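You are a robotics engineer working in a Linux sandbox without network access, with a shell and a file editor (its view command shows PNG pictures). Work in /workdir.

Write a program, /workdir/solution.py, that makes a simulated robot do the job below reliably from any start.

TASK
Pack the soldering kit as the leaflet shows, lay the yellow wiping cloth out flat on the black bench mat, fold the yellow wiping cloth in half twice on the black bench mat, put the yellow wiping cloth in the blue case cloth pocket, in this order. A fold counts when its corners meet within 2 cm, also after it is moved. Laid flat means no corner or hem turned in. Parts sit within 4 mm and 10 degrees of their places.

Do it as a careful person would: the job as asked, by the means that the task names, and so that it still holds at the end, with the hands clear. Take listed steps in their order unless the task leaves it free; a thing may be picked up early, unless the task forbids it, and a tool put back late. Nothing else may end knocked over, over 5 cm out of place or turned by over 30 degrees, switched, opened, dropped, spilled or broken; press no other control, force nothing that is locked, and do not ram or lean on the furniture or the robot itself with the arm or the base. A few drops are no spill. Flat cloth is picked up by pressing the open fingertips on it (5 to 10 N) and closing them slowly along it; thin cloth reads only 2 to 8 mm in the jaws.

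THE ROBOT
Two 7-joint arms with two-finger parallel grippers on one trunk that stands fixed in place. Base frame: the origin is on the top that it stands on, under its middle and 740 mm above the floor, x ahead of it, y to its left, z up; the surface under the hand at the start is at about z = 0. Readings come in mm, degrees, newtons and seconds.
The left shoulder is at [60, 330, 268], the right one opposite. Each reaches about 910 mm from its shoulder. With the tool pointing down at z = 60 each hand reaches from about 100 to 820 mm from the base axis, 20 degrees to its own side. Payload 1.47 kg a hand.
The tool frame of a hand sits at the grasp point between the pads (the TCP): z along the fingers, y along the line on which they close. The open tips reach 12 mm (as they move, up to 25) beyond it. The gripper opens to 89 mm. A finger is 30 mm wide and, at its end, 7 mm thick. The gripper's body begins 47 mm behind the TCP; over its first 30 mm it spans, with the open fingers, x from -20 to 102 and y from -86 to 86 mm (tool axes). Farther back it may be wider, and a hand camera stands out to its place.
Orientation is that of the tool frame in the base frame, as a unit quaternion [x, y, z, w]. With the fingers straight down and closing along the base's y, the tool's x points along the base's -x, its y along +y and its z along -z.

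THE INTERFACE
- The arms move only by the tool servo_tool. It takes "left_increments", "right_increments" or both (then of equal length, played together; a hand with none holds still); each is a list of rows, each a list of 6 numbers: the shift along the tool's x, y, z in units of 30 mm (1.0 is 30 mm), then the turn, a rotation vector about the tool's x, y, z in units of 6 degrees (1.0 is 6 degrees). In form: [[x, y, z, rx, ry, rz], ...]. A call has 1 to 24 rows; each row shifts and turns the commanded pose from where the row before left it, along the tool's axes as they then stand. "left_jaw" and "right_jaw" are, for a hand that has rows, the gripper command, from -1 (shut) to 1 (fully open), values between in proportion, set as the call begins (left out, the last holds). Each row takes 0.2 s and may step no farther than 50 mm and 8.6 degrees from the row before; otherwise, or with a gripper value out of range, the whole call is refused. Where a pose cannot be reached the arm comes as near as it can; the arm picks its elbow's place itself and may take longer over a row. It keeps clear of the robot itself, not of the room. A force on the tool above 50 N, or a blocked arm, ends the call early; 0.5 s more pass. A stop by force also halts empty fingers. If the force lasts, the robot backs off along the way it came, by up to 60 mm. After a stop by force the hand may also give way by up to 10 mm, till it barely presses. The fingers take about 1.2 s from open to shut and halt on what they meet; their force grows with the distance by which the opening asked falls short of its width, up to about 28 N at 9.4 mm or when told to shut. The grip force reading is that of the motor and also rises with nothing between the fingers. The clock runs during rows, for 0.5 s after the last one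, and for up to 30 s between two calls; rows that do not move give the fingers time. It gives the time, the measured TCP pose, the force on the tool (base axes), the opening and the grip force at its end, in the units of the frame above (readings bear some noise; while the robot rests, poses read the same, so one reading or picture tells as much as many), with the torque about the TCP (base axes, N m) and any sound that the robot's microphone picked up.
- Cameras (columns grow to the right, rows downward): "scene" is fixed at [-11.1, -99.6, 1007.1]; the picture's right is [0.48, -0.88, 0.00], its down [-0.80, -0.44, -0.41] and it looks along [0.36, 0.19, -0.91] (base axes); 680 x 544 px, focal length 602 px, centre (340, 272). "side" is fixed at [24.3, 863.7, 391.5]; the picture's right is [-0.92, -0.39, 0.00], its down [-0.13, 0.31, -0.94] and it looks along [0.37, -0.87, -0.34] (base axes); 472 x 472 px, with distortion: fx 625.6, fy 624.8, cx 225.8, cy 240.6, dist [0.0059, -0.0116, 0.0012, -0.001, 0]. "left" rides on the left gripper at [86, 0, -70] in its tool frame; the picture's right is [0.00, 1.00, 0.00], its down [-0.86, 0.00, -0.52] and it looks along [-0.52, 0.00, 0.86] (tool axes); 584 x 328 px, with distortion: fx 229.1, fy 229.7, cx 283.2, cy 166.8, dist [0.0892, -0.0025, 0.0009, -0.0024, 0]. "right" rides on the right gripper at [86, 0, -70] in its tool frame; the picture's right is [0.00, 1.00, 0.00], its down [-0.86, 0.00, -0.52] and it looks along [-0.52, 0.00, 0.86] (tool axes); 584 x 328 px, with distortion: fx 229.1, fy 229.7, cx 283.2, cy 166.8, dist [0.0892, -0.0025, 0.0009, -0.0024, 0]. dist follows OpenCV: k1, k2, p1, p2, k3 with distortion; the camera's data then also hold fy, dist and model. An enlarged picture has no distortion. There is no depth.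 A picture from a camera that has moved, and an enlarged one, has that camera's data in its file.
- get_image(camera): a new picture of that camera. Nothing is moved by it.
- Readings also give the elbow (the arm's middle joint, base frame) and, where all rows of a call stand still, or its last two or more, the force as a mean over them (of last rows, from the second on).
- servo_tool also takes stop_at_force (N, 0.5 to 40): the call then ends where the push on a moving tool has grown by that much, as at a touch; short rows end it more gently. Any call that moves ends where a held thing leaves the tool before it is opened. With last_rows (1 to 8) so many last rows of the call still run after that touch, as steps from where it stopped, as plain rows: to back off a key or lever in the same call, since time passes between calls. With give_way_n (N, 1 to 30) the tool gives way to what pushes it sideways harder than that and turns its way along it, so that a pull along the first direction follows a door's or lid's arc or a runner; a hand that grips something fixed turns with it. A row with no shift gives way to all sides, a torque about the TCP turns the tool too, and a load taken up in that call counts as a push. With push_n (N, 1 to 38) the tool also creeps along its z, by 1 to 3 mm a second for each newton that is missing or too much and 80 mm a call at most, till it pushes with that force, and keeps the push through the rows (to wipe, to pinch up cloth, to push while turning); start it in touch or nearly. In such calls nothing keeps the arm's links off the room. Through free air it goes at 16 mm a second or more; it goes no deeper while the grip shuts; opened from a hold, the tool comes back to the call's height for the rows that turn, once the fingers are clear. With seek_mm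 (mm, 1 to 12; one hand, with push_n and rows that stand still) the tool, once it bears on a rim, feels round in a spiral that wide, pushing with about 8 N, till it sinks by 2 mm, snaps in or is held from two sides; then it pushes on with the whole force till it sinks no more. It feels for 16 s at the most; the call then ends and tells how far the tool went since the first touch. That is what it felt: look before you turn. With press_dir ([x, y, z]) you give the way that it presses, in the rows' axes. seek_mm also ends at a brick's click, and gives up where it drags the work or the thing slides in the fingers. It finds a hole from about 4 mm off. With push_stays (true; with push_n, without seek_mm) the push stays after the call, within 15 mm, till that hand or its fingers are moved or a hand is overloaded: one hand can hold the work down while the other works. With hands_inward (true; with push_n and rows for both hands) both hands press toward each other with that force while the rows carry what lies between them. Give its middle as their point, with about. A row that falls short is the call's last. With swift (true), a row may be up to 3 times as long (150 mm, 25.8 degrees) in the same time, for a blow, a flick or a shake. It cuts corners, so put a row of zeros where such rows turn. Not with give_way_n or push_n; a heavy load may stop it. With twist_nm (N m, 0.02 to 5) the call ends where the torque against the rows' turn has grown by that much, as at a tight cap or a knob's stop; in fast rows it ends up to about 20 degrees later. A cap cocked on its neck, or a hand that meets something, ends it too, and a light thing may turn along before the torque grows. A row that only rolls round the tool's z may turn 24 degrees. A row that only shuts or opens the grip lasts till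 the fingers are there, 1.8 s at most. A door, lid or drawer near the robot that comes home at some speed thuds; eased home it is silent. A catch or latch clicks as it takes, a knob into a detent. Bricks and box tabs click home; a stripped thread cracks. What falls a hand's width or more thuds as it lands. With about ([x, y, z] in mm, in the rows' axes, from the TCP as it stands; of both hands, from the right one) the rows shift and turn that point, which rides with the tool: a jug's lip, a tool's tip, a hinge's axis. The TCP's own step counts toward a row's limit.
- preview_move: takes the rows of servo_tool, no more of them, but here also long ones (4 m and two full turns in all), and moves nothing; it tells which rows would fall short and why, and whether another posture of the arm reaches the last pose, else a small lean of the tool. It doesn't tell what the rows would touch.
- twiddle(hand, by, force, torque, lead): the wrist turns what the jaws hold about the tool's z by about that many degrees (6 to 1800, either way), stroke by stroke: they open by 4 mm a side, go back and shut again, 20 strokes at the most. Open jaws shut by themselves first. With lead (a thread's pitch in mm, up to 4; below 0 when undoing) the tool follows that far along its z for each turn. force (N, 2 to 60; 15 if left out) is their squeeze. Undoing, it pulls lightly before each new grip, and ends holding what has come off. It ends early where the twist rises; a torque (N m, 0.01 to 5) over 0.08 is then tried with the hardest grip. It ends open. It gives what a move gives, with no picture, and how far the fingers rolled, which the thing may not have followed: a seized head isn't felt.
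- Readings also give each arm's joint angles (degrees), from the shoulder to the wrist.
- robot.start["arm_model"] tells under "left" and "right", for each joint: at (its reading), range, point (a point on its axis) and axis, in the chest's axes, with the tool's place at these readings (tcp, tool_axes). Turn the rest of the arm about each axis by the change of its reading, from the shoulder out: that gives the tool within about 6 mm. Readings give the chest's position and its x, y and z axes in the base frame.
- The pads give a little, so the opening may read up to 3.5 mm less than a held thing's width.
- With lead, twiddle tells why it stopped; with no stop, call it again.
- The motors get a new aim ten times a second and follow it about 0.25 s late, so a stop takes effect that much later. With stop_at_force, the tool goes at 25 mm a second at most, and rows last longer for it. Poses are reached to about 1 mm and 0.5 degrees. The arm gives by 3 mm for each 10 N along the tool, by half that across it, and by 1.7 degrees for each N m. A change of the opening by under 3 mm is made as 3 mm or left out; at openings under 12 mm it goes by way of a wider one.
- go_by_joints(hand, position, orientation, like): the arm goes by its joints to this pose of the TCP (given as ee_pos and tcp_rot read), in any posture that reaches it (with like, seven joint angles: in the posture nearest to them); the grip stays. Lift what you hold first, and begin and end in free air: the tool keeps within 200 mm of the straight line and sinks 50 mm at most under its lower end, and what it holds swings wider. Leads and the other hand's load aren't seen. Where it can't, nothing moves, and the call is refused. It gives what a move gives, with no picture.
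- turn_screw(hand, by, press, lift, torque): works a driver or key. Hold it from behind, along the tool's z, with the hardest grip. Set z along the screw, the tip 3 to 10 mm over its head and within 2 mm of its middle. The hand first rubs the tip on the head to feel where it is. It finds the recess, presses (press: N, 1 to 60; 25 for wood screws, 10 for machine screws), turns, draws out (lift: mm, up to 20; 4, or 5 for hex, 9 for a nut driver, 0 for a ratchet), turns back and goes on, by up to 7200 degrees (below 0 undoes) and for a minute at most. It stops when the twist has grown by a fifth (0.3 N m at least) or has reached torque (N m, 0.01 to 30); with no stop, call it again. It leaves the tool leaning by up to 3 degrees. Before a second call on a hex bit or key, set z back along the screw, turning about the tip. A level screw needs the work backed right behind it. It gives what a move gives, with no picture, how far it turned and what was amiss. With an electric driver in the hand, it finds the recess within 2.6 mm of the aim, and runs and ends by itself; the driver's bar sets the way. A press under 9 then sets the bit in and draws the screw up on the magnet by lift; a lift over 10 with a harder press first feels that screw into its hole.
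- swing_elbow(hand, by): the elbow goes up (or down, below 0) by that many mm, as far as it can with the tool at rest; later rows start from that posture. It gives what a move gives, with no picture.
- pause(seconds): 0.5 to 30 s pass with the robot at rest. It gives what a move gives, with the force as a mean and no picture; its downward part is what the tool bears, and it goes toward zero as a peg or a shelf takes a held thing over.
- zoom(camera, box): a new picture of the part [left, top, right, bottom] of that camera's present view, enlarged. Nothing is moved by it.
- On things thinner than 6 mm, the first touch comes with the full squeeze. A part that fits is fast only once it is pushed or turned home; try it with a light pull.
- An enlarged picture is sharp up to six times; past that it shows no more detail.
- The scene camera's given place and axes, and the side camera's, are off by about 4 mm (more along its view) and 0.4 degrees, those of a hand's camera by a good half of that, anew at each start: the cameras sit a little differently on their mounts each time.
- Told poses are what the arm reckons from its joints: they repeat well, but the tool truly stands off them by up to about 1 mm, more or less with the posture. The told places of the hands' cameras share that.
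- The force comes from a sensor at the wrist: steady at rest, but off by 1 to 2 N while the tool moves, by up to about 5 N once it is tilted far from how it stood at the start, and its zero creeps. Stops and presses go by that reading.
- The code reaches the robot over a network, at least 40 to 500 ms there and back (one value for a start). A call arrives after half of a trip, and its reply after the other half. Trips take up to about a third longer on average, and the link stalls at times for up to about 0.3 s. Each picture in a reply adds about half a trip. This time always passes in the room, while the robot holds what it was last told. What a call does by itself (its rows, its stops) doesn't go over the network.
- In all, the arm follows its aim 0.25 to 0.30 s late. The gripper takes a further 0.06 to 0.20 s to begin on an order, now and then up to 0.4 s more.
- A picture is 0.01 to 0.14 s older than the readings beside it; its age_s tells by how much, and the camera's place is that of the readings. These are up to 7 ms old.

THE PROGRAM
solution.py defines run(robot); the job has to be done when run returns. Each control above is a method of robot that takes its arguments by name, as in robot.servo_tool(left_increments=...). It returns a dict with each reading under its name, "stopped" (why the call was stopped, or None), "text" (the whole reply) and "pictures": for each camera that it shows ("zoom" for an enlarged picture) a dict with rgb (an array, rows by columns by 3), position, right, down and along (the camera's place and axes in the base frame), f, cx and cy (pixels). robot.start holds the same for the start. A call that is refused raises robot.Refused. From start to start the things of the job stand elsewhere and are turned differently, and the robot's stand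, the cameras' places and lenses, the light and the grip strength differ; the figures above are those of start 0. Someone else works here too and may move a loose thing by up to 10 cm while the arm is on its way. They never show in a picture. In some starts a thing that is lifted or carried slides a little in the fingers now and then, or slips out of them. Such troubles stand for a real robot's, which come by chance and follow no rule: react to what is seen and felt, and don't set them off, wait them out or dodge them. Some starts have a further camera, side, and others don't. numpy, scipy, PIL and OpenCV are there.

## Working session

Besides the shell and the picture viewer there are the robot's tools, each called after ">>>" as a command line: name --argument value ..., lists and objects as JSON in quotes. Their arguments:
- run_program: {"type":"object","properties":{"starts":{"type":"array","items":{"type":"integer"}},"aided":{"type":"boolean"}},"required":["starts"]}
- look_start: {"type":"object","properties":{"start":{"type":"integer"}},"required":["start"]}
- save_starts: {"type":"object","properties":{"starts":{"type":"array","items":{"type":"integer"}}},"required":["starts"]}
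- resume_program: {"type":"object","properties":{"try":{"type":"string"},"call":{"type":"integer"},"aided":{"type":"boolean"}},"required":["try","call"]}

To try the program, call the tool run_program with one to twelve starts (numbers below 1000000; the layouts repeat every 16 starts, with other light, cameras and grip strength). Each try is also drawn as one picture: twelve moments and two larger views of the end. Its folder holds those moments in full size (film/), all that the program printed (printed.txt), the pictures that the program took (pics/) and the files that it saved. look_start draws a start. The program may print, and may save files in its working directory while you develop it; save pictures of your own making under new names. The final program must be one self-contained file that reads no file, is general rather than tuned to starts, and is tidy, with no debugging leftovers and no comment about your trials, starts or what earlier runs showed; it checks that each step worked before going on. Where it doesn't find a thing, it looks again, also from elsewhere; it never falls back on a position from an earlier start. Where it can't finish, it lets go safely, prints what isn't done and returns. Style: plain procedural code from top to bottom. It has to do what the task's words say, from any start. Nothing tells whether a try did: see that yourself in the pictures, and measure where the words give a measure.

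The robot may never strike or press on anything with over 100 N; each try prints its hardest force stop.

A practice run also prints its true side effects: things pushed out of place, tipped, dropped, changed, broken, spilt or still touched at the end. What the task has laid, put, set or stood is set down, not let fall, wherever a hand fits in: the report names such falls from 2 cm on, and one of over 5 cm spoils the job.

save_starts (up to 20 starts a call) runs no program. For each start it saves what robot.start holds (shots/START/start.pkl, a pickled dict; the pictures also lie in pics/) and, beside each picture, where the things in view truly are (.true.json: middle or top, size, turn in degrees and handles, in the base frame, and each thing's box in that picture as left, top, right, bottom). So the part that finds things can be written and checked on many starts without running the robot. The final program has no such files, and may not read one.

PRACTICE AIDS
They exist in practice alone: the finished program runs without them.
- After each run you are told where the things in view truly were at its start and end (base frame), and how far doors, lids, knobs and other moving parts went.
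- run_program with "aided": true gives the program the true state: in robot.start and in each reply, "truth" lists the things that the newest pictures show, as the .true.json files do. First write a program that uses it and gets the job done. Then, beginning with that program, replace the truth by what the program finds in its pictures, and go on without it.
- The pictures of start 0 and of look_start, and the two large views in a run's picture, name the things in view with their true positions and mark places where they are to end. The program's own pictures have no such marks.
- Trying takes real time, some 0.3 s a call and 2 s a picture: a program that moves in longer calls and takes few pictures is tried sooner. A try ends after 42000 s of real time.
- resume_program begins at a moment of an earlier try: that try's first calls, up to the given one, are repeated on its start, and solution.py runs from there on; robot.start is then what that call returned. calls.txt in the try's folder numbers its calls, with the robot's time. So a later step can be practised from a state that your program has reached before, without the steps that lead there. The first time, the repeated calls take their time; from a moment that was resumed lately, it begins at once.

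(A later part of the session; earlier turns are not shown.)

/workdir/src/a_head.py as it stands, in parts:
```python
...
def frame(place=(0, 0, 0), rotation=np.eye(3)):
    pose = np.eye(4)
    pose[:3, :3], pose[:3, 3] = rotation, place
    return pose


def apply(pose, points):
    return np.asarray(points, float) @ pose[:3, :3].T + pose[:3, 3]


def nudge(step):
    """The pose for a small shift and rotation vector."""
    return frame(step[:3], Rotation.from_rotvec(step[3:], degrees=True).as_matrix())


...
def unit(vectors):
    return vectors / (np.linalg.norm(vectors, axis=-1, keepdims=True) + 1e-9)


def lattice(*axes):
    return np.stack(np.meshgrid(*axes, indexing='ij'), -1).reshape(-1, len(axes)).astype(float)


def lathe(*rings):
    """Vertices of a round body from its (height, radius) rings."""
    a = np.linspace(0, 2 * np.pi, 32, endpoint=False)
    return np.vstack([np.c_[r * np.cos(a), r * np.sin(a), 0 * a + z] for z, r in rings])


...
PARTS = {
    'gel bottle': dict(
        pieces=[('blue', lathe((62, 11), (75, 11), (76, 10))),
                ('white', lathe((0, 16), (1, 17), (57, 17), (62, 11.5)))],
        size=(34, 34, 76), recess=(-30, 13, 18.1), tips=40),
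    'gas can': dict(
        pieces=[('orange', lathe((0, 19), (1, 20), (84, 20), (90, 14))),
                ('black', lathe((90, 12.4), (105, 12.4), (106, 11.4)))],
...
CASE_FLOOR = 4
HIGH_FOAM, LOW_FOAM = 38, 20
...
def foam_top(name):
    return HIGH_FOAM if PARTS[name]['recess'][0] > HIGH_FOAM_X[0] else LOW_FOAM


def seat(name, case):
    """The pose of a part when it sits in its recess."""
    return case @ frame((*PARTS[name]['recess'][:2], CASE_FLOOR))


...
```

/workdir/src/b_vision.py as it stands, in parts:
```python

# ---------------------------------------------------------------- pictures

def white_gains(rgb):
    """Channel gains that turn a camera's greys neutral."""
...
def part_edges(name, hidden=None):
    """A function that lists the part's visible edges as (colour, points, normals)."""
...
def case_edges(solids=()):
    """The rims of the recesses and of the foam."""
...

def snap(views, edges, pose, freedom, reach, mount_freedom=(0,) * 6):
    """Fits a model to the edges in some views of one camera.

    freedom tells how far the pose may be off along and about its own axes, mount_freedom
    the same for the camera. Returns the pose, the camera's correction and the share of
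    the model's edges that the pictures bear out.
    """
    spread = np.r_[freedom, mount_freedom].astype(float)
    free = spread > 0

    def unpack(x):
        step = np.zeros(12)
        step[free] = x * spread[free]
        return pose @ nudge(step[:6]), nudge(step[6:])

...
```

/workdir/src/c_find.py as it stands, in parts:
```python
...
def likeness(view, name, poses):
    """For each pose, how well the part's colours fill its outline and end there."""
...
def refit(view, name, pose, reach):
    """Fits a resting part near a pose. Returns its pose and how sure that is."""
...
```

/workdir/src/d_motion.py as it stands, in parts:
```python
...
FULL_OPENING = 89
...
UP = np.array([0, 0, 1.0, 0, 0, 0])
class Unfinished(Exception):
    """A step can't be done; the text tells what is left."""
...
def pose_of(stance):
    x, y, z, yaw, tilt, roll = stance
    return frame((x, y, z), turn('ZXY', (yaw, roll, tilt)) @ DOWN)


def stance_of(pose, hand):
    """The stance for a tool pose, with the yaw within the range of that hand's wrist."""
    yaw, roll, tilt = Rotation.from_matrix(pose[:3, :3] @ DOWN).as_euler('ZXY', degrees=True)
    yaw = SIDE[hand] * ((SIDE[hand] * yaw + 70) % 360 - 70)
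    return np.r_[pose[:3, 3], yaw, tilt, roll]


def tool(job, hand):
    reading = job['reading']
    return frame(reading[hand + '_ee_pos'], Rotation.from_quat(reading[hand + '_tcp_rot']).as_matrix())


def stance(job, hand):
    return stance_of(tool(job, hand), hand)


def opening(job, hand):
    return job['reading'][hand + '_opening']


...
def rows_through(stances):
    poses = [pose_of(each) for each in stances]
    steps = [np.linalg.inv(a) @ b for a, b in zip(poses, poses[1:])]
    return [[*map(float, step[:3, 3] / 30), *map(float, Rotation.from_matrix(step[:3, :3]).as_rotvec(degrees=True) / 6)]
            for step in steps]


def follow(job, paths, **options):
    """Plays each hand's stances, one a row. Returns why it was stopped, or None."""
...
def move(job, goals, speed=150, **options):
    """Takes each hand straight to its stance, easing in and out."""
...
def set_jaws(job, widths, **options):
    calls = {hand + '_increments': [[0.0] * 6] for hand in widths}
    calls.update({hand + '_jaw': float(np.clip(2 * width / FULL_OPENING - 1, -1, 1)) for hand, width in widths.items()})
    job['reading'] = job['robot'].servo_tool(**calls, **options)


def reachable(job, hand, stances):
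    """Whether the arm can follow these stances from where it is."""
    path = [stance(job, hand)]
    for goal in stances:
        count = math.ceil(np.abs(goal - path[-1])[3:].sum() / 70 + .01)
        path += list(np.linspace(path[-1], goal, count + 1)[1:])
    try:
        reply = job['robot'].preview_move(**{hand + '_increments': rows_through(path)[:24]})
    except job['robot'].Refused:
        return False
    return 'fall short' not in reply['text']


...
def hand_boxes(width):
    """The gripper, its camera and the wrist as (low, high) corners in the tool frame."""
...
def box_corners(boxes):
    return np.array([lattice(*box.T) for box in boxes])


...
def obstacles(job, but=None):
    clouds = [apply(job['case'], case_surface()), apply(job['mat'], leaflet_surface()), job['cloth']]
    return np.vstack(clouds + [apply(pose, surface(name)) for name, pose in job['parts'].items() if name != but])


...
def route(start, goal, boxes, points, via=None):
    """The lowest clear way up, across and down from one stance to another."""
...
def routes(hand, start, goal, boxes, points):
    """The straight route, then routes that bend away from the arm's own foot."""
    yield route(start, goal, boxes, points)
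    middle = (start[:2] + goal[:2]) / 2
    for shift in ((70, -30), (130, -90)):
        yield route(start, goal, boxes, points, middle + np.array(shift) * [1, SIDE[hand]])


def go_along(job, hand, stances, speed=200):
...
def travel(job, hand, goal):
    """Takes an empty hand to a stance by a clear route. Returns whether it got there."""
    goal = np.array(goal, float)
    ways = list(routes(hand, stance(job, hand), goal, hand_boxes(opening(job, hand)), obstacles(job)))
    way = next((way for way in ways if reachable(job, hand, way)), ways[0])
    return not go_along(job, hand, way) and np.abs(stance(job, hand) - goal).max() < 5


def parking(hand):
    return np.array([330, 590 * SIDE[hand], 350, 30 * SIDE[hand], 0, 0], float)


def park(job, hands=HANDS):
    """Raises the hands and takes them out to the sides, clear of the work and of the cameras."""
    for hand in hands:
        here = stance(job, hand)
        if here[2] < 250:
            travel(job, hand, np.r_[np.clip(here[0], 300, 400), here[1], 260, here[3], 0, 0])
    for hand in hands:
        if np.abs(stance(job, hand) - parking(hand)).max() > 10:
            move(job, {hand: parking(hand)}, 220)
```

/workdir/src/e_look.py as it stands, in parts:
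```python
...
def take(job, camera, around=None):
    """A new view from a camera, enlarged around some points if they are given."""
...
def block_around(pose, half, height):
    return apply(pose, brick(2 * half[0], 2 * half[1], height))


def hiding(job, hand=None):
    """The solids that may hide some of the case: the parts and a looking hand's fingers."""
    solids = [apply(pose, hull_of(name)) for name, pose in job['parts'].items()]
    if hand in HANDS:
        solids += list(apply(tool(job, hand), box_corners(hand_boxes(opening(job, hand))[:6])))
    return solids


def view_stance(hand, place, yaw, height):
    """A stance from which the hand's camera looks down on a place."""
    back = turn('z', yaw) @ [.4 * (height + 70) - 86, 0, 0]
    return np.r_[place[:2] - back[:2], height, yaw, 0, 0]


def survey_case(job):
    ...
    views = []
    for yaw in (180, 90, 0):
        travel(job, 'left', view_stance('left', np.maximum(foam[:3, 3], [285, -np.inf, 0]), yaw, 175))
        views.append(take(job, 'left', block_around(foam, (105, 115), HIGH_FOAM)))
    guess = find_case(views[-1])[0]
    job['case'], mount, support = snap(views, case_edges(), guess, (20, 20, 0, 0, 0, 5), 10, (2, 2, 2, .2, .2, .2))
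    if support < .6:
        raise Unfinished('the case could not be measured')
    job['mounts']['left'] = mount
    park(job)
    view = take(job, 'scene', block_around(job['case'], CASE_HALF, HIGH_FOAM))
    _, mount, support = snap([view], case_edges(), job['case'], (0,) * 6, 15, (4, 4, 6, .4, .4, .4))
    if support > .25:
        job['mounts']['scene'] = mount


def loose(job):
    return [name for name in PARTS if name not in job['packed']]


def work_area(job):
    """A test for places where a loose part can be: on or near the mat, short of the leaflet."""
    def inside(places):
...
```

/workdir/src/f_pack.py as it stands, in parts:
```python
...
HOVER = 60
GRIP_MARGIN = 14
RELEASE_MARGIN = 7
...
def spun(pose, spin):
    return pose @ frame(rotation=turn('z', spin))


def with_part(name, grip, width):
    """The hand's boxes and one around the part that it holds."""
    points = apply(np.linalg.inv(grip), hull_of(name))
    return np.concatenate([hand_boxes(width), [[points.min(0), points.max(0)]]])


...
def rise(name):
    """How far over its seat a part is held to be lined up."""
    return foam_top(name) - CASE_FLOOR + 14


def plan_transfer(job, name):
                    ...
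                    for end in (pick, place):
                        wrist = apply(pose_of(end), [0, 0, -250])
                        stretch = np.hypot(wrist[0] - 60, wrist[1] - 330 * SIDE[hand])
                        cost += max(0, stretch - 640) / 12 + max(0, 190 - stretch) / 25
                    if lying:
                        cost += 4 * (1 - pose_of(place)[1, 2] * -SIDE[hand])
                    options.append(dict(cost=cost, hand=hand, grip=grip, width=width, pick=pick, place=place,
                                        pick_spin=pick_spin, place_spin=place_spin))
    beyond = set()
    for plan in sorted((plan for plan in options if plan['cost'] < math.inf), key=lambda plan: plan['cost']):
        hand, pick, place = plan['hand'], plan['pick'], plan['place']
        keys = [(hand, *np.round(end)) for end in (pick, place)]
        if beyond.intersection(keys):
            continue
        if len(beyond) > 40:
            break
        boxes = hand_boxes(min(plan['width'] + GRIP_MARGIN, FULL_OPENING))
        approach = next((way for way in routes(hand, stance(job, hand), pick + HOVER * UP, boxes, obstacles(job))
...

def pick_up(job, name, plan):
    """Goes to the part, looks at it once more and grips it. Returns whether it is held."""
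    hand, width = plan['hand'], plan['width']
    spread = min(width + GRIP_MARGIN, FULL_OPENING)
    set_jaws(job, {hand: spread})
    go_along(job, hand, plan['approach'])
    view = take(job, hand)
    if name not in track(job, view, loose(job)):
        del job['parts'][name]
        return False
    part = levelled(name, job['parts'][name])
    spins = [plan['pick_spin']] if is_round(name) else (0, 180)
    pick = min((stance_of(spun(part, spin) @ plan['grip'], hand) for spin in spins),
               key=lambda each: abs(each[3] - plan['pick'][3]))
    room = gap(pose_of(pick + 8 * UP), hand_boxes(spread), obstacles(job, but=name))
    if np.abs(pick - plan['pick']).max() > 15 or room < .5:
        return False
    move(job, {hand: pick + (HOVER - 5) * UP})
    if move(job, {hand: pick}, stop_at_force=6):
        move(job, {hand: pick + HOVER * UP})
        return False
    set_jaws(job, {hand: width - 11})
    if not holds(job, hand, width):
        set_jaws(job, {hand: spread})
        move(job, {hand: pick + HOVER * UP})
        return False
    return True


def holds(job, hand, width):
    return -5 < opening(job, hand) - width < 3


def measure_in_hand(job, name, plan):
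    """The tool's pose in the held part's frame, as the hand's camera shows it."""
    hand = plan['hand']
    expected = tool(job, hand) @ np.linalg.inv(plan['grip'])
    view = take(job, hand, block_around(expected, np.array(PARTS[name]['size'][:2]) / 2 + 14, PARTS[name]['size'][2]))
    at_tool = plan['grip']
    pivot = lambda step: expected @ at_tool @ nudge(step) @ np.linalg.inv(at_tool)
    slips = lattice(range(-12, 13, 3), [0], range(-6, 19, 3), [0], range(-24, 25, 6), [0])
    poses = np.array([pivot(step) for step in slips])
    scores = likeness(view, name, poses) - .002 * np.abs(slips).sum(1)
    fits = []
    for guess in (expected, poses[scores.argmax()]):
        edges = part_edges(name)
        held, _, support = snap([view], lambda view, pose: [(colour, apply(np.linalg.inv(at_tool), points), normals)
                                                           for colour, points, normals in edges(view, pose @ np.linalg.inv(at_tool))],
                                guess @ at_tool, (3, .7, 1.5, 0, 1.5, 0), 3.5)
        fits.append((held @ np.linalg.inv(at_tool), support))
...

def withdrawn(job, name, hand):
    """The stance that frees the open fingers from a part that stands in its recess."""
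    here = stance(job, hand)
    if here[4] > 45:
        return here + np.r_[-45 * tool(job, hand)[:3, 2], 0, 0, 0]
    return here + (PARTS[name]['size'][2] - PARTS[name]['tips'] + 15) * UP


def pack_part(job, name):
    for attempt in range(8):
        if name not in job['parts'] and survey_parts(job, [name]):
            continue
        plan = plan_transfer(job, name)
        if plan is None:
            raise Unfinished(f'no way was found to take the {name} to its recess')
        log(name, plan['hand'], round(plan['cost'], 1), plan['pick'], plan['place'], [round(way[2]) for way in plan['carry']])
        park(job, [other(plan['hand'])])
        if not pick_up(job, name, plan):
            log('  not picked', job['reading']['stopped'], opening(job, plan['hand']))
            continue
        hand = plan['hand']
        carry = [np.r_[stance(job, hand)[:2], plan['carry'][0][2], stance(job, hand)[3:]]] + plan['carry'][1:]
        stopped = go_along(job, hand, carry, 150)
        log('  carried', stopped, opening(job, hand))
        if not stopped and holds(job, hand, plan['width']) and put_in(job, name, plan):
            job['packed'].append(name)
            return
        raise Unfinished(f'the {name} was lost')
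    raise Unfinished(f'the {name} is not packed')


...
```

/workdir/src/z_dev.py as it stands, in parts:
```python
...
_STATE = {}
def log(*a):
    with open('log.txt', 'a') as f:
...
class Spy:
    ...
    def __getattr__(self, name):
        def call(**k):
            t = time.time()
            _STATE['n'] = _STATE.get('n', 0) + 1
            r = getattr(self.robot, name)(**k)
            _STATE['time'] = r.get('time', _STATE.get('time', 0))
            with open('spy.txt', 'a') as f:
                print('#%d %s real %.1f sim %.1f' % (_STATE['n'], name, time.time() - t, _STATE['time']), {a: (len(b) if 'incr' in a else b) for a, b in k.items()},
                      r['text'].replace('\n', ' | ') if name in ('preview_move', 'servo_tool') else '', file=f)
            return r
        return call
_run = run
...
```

View /workdir/v/a.png

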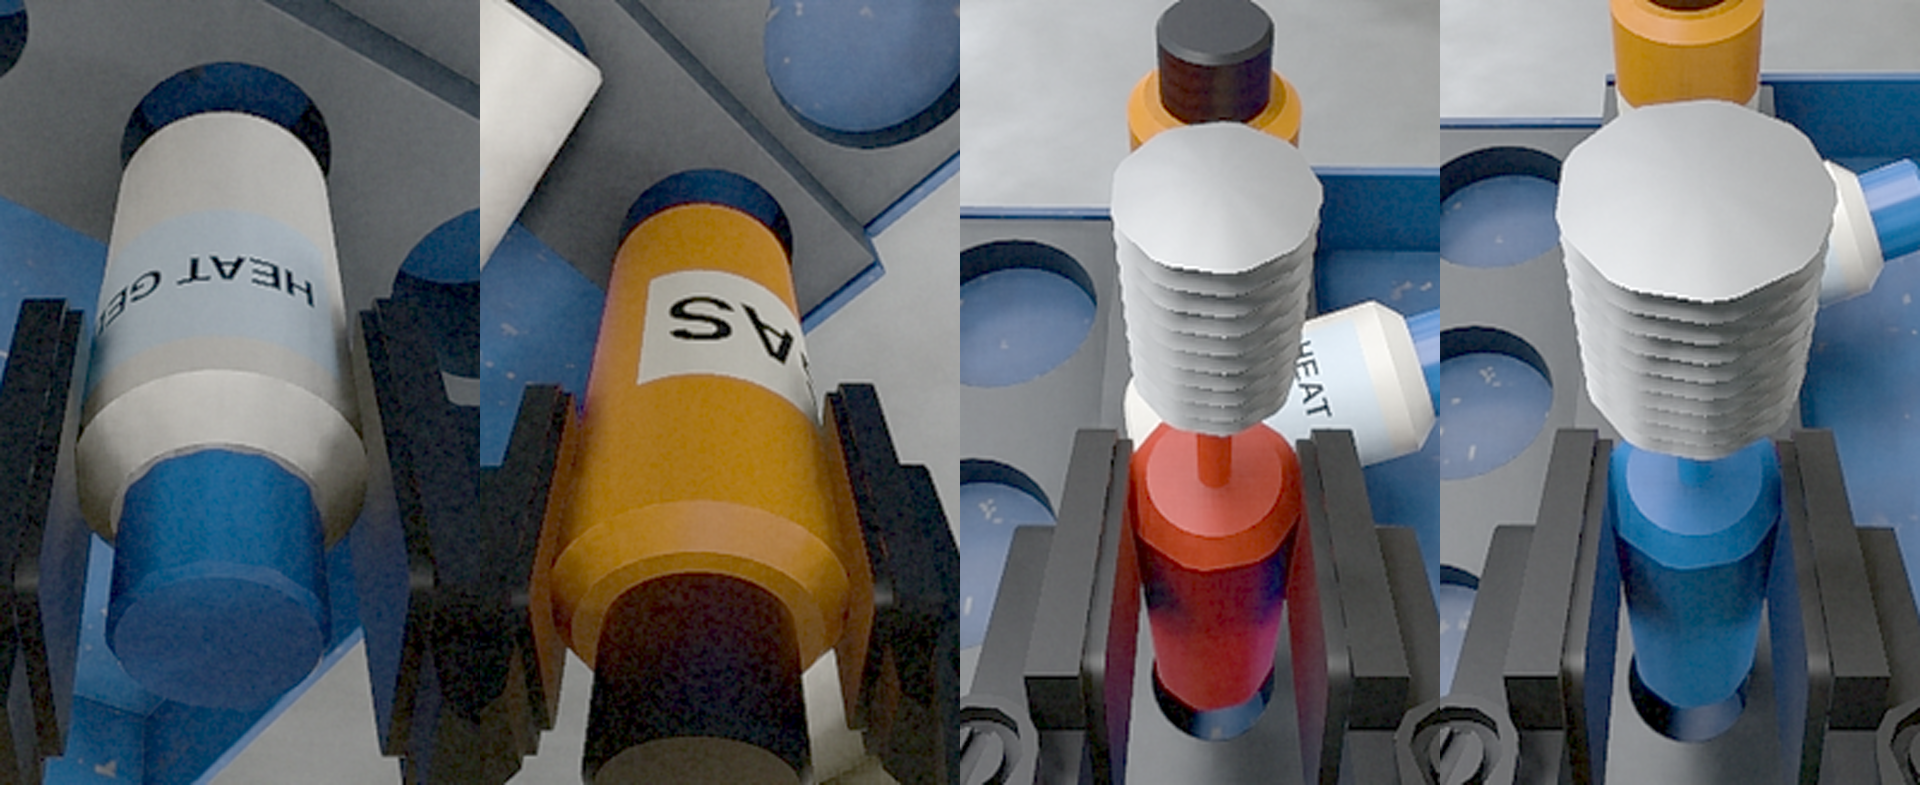

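```bash
cd /workdir && python3 - <<'E'
import re
def sub(f,a,b,n=1):
    s=open(f).read(); assert a in s,(f,a); open(f,'w').write(s.replace(a,b) if n==0 else s.replace(a,b,n))
def between(f,a,b,new):
    s=open(f).read(); i=s.index(a); j=s.index(b,i) if b else len(s); open(f,'w').write(s[:i]+new+s[j:])
sub('src/a_head.py',"lathe((0, 16), (1, 17), (57, 17), (62, 11.5))","lathe((0, 15.7), (1, 16.5), (57, 16.5), (62, 11.5))")
sub('src/a_head.py',"size=(34, 34, 76)","size=(33, 33, 76)")
sub('src/a_head.py',"lathe((0, 19), (1, 20), (84, 20), (90, 14))","lathe((0, 18.8), (1, 19.7), (84, 19.7), (90, 14))")
sub('src/b_vision.py',"def snap(views, edges, pose, freedom, reach, mount_freedom=(0,) * 6):","def snap(views, edges, pose, freedom, reach, mount_freedom=(0,) * 6, pivot=np.eye(4)):")
sub('src/b_vision.py',"""    freedom tells how far the pose may be off along and about its own axes, mount_freedom
    the same for the camera.""","""    freedom tells how far the pose may be off along and about the axes of a pivot on the model,
    mount_freedom the same for the camera.""")
sub('src/b_vision.py',"return pose @ nudge(step[:6]), nudge(step[6:])","return pose @ pivot @ nudge(step[:6]) @ np.linalg.inv(pivot), nudge(step[6:])")
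between('src/d_motion.py','def reachable(','\n\n# ------','''def hindrance(job, hand, stances):
    """None if the arm can follow these stances from where it is, else 'end' or 'way'."""
    path = [stance(job, hand)]
    for goal in stances:
        count = math.ceil(np.abs(goal - path[-1])[3:].sum() / 70 + .01)
        path += list(np.linspace(path[-1], goal, count + 1)[1:])
    try:
        text = job['robot'].preview_move(**{hand + '_increments': rows_through(path)[:24]})['text']
    except job['robot'].Refused:
        return 'way'
    if 'fall short' not in text:
        return None
    log('   cannot', hand, [list(map(int, each)) for each in stances], job['reading'][hand + '_joint angles'], text)
    return 'end' if 'no clear posture' in text else 'way'


def first_in_reach(job, hand, ways, before=(), after=()):
    """The first of these ways that the arm can follow, or None."""
    for way in ways:
        reason = hindrance(job, hand, [*before, *way, *after])
        if reason != 'way':
            return None if reason else way
    return None
''')
between('src/d_motion.py',"    ways = list(routes(hand","\n\ndef parking",'''    way = route(stance(job, hand), goal, hand_boxes(opening(job, hand)), obstacles(job))
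    return not go_along(job, hand, way) and np.abs(stance(job, hand) - goal).max() < 5
''')
between('src/d_motion.py',"    for hand in hands:\n        if np.abs(stance(job, hand) - parking",None,'''    goals = {hand: parking(hand) for hand in hands if np.abs(stance(job, hand) - parking(hand)).max() > 10}
    if goals:
        move(job, goals, 220)
''')
between('src/e_look.py',"    job['mounts']['left'] = mount\n","\n\ndef loose",'''    job['mounts']['left'] = mount
    park(job)
    calibrate(job, 'scene', (4, 4, 6, .4, .4, .4))
    travel(job, 'right', view_stance('right', apply(job['case'], (-70, -40, 0)), -80, 200))
    calibrate(job, 'right', (2, 2, 2, .2, .2, .2))


def calibrate(job, camera, freedom):
    view = take(job, camera, block_around(job['case'] @ frame((-70, 0, 0)), (115, 115), HIGH_FOAM))
    _, mount, support = snap([view], case_edges(hiding(job, camera)), job['case'], (0,) * 6, 15, freedom)
    log('calibrate', camera, support, mount[:3, 3])
    if support > .25:
        job['mounts'][camera] = job['mounts'][camera] @ mount
''')
between('src/f_pack.py',"    beyond = set()\n","\n\ndef pick_up",'''    approaches, beyond = {}, set()
    for plan in sorted((plan for plan in options if plan['cost'] < math.inf), key=lambda plan: plan['cost']):
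        hand, pick, place = plan['hand'], plan['pick'], plan['place']
        start, end = [(hand, *np.round(each)) for each in (pick, place)]
        if end in beyond or len(beyond) + len(approaches) > 24:
            continue
        if start not in approaches:
            boxes = hand_boxes(min(plan['width'] + GRIP_MARGIN, FULL_OPENING))
            ways = routes(hand, stance(job, hand), pick + HOVER * UP, boxes, obstacles(job))
            approaches[start] = first_in_reach(job, hand, ways, after=[pick])
        if approaches[start]:
            ways = routes(hand, pick, place + rise(name) * UP, with_part(name, plan['grip'], plan['width']), points)
            carry = first_in_reach(job, hand, ways, [*approaches[start], pick], [place])
            if carry:
                return {**plan, 'approach': approaches[start], 'carry': carry, 'lying': lying}
            beyond.add(end)
    return None
''')
between('src/f_pack.py',"        return False\n    return True\n\n\ndef holds","\n\ndef withdrawn",'''        return False
    part = tool(job, hand) @ np.linalg.inv(plan['grip'])
    part[2, 3] = job['parts'][name][2, 3]
    fitted, sure = refit(close_view(job, hand, name, part), name, part, 2.5)
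    log('  gripped', sure, np.linalg.inv(part)[:3] @ fitted[:, 3], opening(job, hand))
    plan['grip'] = np.linalg.inv(fitted if sure > .3 else part) @ tool(job, hand)
    return True


def holds(job, hand, width):
    return -5 < opening(job, hand) - width < 3


def close_view(job, hand, name, pose):
    size = np.array(PARTS[name]['size'])
    return take(job, hand, block_around(pose, size[:2] / 2 + 14, size[2]))


def measure_in_hand(job, name, plan):
    """The tool's pose in the held part's frame, allowing for a slide and a swing between the pads."""
    hand, grip = plan['hand'], plan['grip']
    expected = tool(job, hand) @ np.linalg.inv(grip)
    view = close_view(job, hand, name, expected)
    across = unit(grip[:3, 1] * [1, 1, 0])
    pads = frame(apply(grip, (0, 0, 8)), np.column_stack([np.cross(across, [0, 0, 1]), across, [0, 0, 1]]))
    slips = lattice(range(-9, 10, 3) if plan['lying'] else [0], [0], range(-21, 10, 3), [0], range(-30, 31, 5), [0])
    poses = np.array([expected @ pads @ nudge(step) @ np.linalg.inv(pads) for step in slips])
    slipped = poses[(likeness(view, name, poses) - .002 * np.abs(slips).sum(1)).argmax()]
    freedom = (2, .3, 2, 0, 1.5, 0) if plan['lying'] else (.15, .15, 1.5, 0, .5, 0)
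    fits = [snap([view], part_edges(name), guess, freedom, 3.5, pivot=pads) for guess in (expected, slipped)]
    part, _, support = fits[fits[1][2] > fits[0][2] + .1]
    for fit in fits:
        step = np.linalg.inv(pads) @ np.linalg.inv(expected) @ fit[0] @ pads
        log('  in hand', fit[2], step[:3, 3], Rotation.from_matrix(step[:3, :3]).as_rotvec(degrees=True), 'at', apply(fit[0], (0, 0, PARTS[name]['size'][2] / 2)))
    return np.linalg.inv(part) @ tool(job, hand) if support > .3 else grip


def creep(job, hand, goal, force):
    """Goes slowly to a stance, till the hand meets something."""
    here = stance(job, hand)
    count = math.ceil(np.linalg.norm((goal - here)[:3]) / 2 + .01)
    return follow(job, {hand: np.linspace(here, goal, count + 1)[1:]}, stop_at_force=force)


def lower_in(job, name, hand, goal, depth):
    """Lowers a held part past the rim and on to a stance that lies depth below it."""
    above = goal + (depth + 3) * UP
    if move(job, {hand: above}, stop_at_force=4):
        log('  early touch', stance(job, hand) - above)
    entered = goal + max(depth - 6, 0) * UP
    if creep(job, hand, entered, 4) and job['reading'][hand + '_force'][2] > 2:
        log('  rim', stance(job, hand) - entered, job['reading'][hand + '_force'], job['reading'][hand + '_ft_torque'])
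        down = [float(value) for value in -tool(job, hand)[2, :3]]
        job['reading'] = job['robot'].servo_tool(**{hand + '_increments': [[0.0] * 6]}, push_n=5, seek_mm=4, press_dir=down)
        log('  sought', job['reading']['stopped'], stance(job, hand) - entered)
        goal = np.r_[stance(job, hand)[:2], goal[2:]]
    for _ in range(3):
        if stance(job, hand)[2] < goal[2] + 1.5 or job['reading'][hand + '_force'][2] > 8:
            break
        stopped = move(job, {hand: goal}, stop_at_force=8)
        log('  lowered', bool(stopped), stance(job, hand) - goal, job['reading'][hand + '_force'])
    return stance(job, hand)[2] < goal[2] + min(6, depth / 2)


def put_in(job, name, plan):
    """Lines the held part up with its recess, lowers it and lets go. Returns whether it went in."""
    hand, width = plan['hand'], plan['width']
    for attempt in range(3):
        plan['grip'] = measure_in_hand(job, name, plan)
        job['parts'][name] = tool(job, hand) @ np.linalg.inv(plan['grip'])
        view = take(job, hand)
        case, _, support = snap([view], case_edges(hiding(job, hand)), job['case'], (4, 4, 1.5, .2, .2, 1), 5)
        log('  case', support, case[:3, 3] - job['case'][:3, 3])
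        goal = stance_of(spun(seat(name, case), plan['place_spin']) @ plan['grip'], hand)
        tips = apply(pose_of(goal), box_corners(hand_boxes(width + RELEASE_MARGIN)[[0, 3]]))[..., 2].min()
        short = max(0, foam_top(name) + case[2, 3] + 2 - tips)
        above = np.r_[goal[:2], stance(job, hand)[2], goal[3:]]
        went_in = lower_in(job, name, hand, goal + short * UP, foam_top(name) - CASE_FLOOR - short)
        if not holds(job, hand, width):
            return False
        if went_in:
            set_jaws(job, {hand: width + RELEASE_MARGIN})
            job['parts'][name] = seat(name, job['case'])
            move(job, {hand: withdrawn(job, name, hand)}, 100)
            take(job, hand)
            return True
        move(job, {hand: above})
    return False
''')
sub('src/f_pack.py',"""            raise Unfinished(f'no way was found to take the {name} to its recess')""","""            log('NO WAY', name)
            return""")
sub('src/f_pack.py',"""        raise Unfinished(f'the {name} was lost')
""","""        log('LOST', name, opening(job, hand), stance(job, hand))
        if holds(job, hand, plan['width']):
            raise Unfinished('stuck')
        take(job, hand)
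        del job['parts'][name]
""")
sub('src/f_pack.py',"""    raise Unfinished(f'the {name} is not packed')""","""    log('NOT PACKED', name)""")
sub('src/z_dev.py',"""            return r
""","""            if r.get('truth'):
                with open('truth.txt', 'a') as f:
                    print(_STATE['n'], repr([(t['name'], t.get('centre', t.get('top')), t.get('yaw'), t.get('tilt'), t.get('own_corners')) for t in r['truth']]), file=f)
            return r
""")
E
grep -n reachable src/*; ./build.sh
```

```text
(no output)
```

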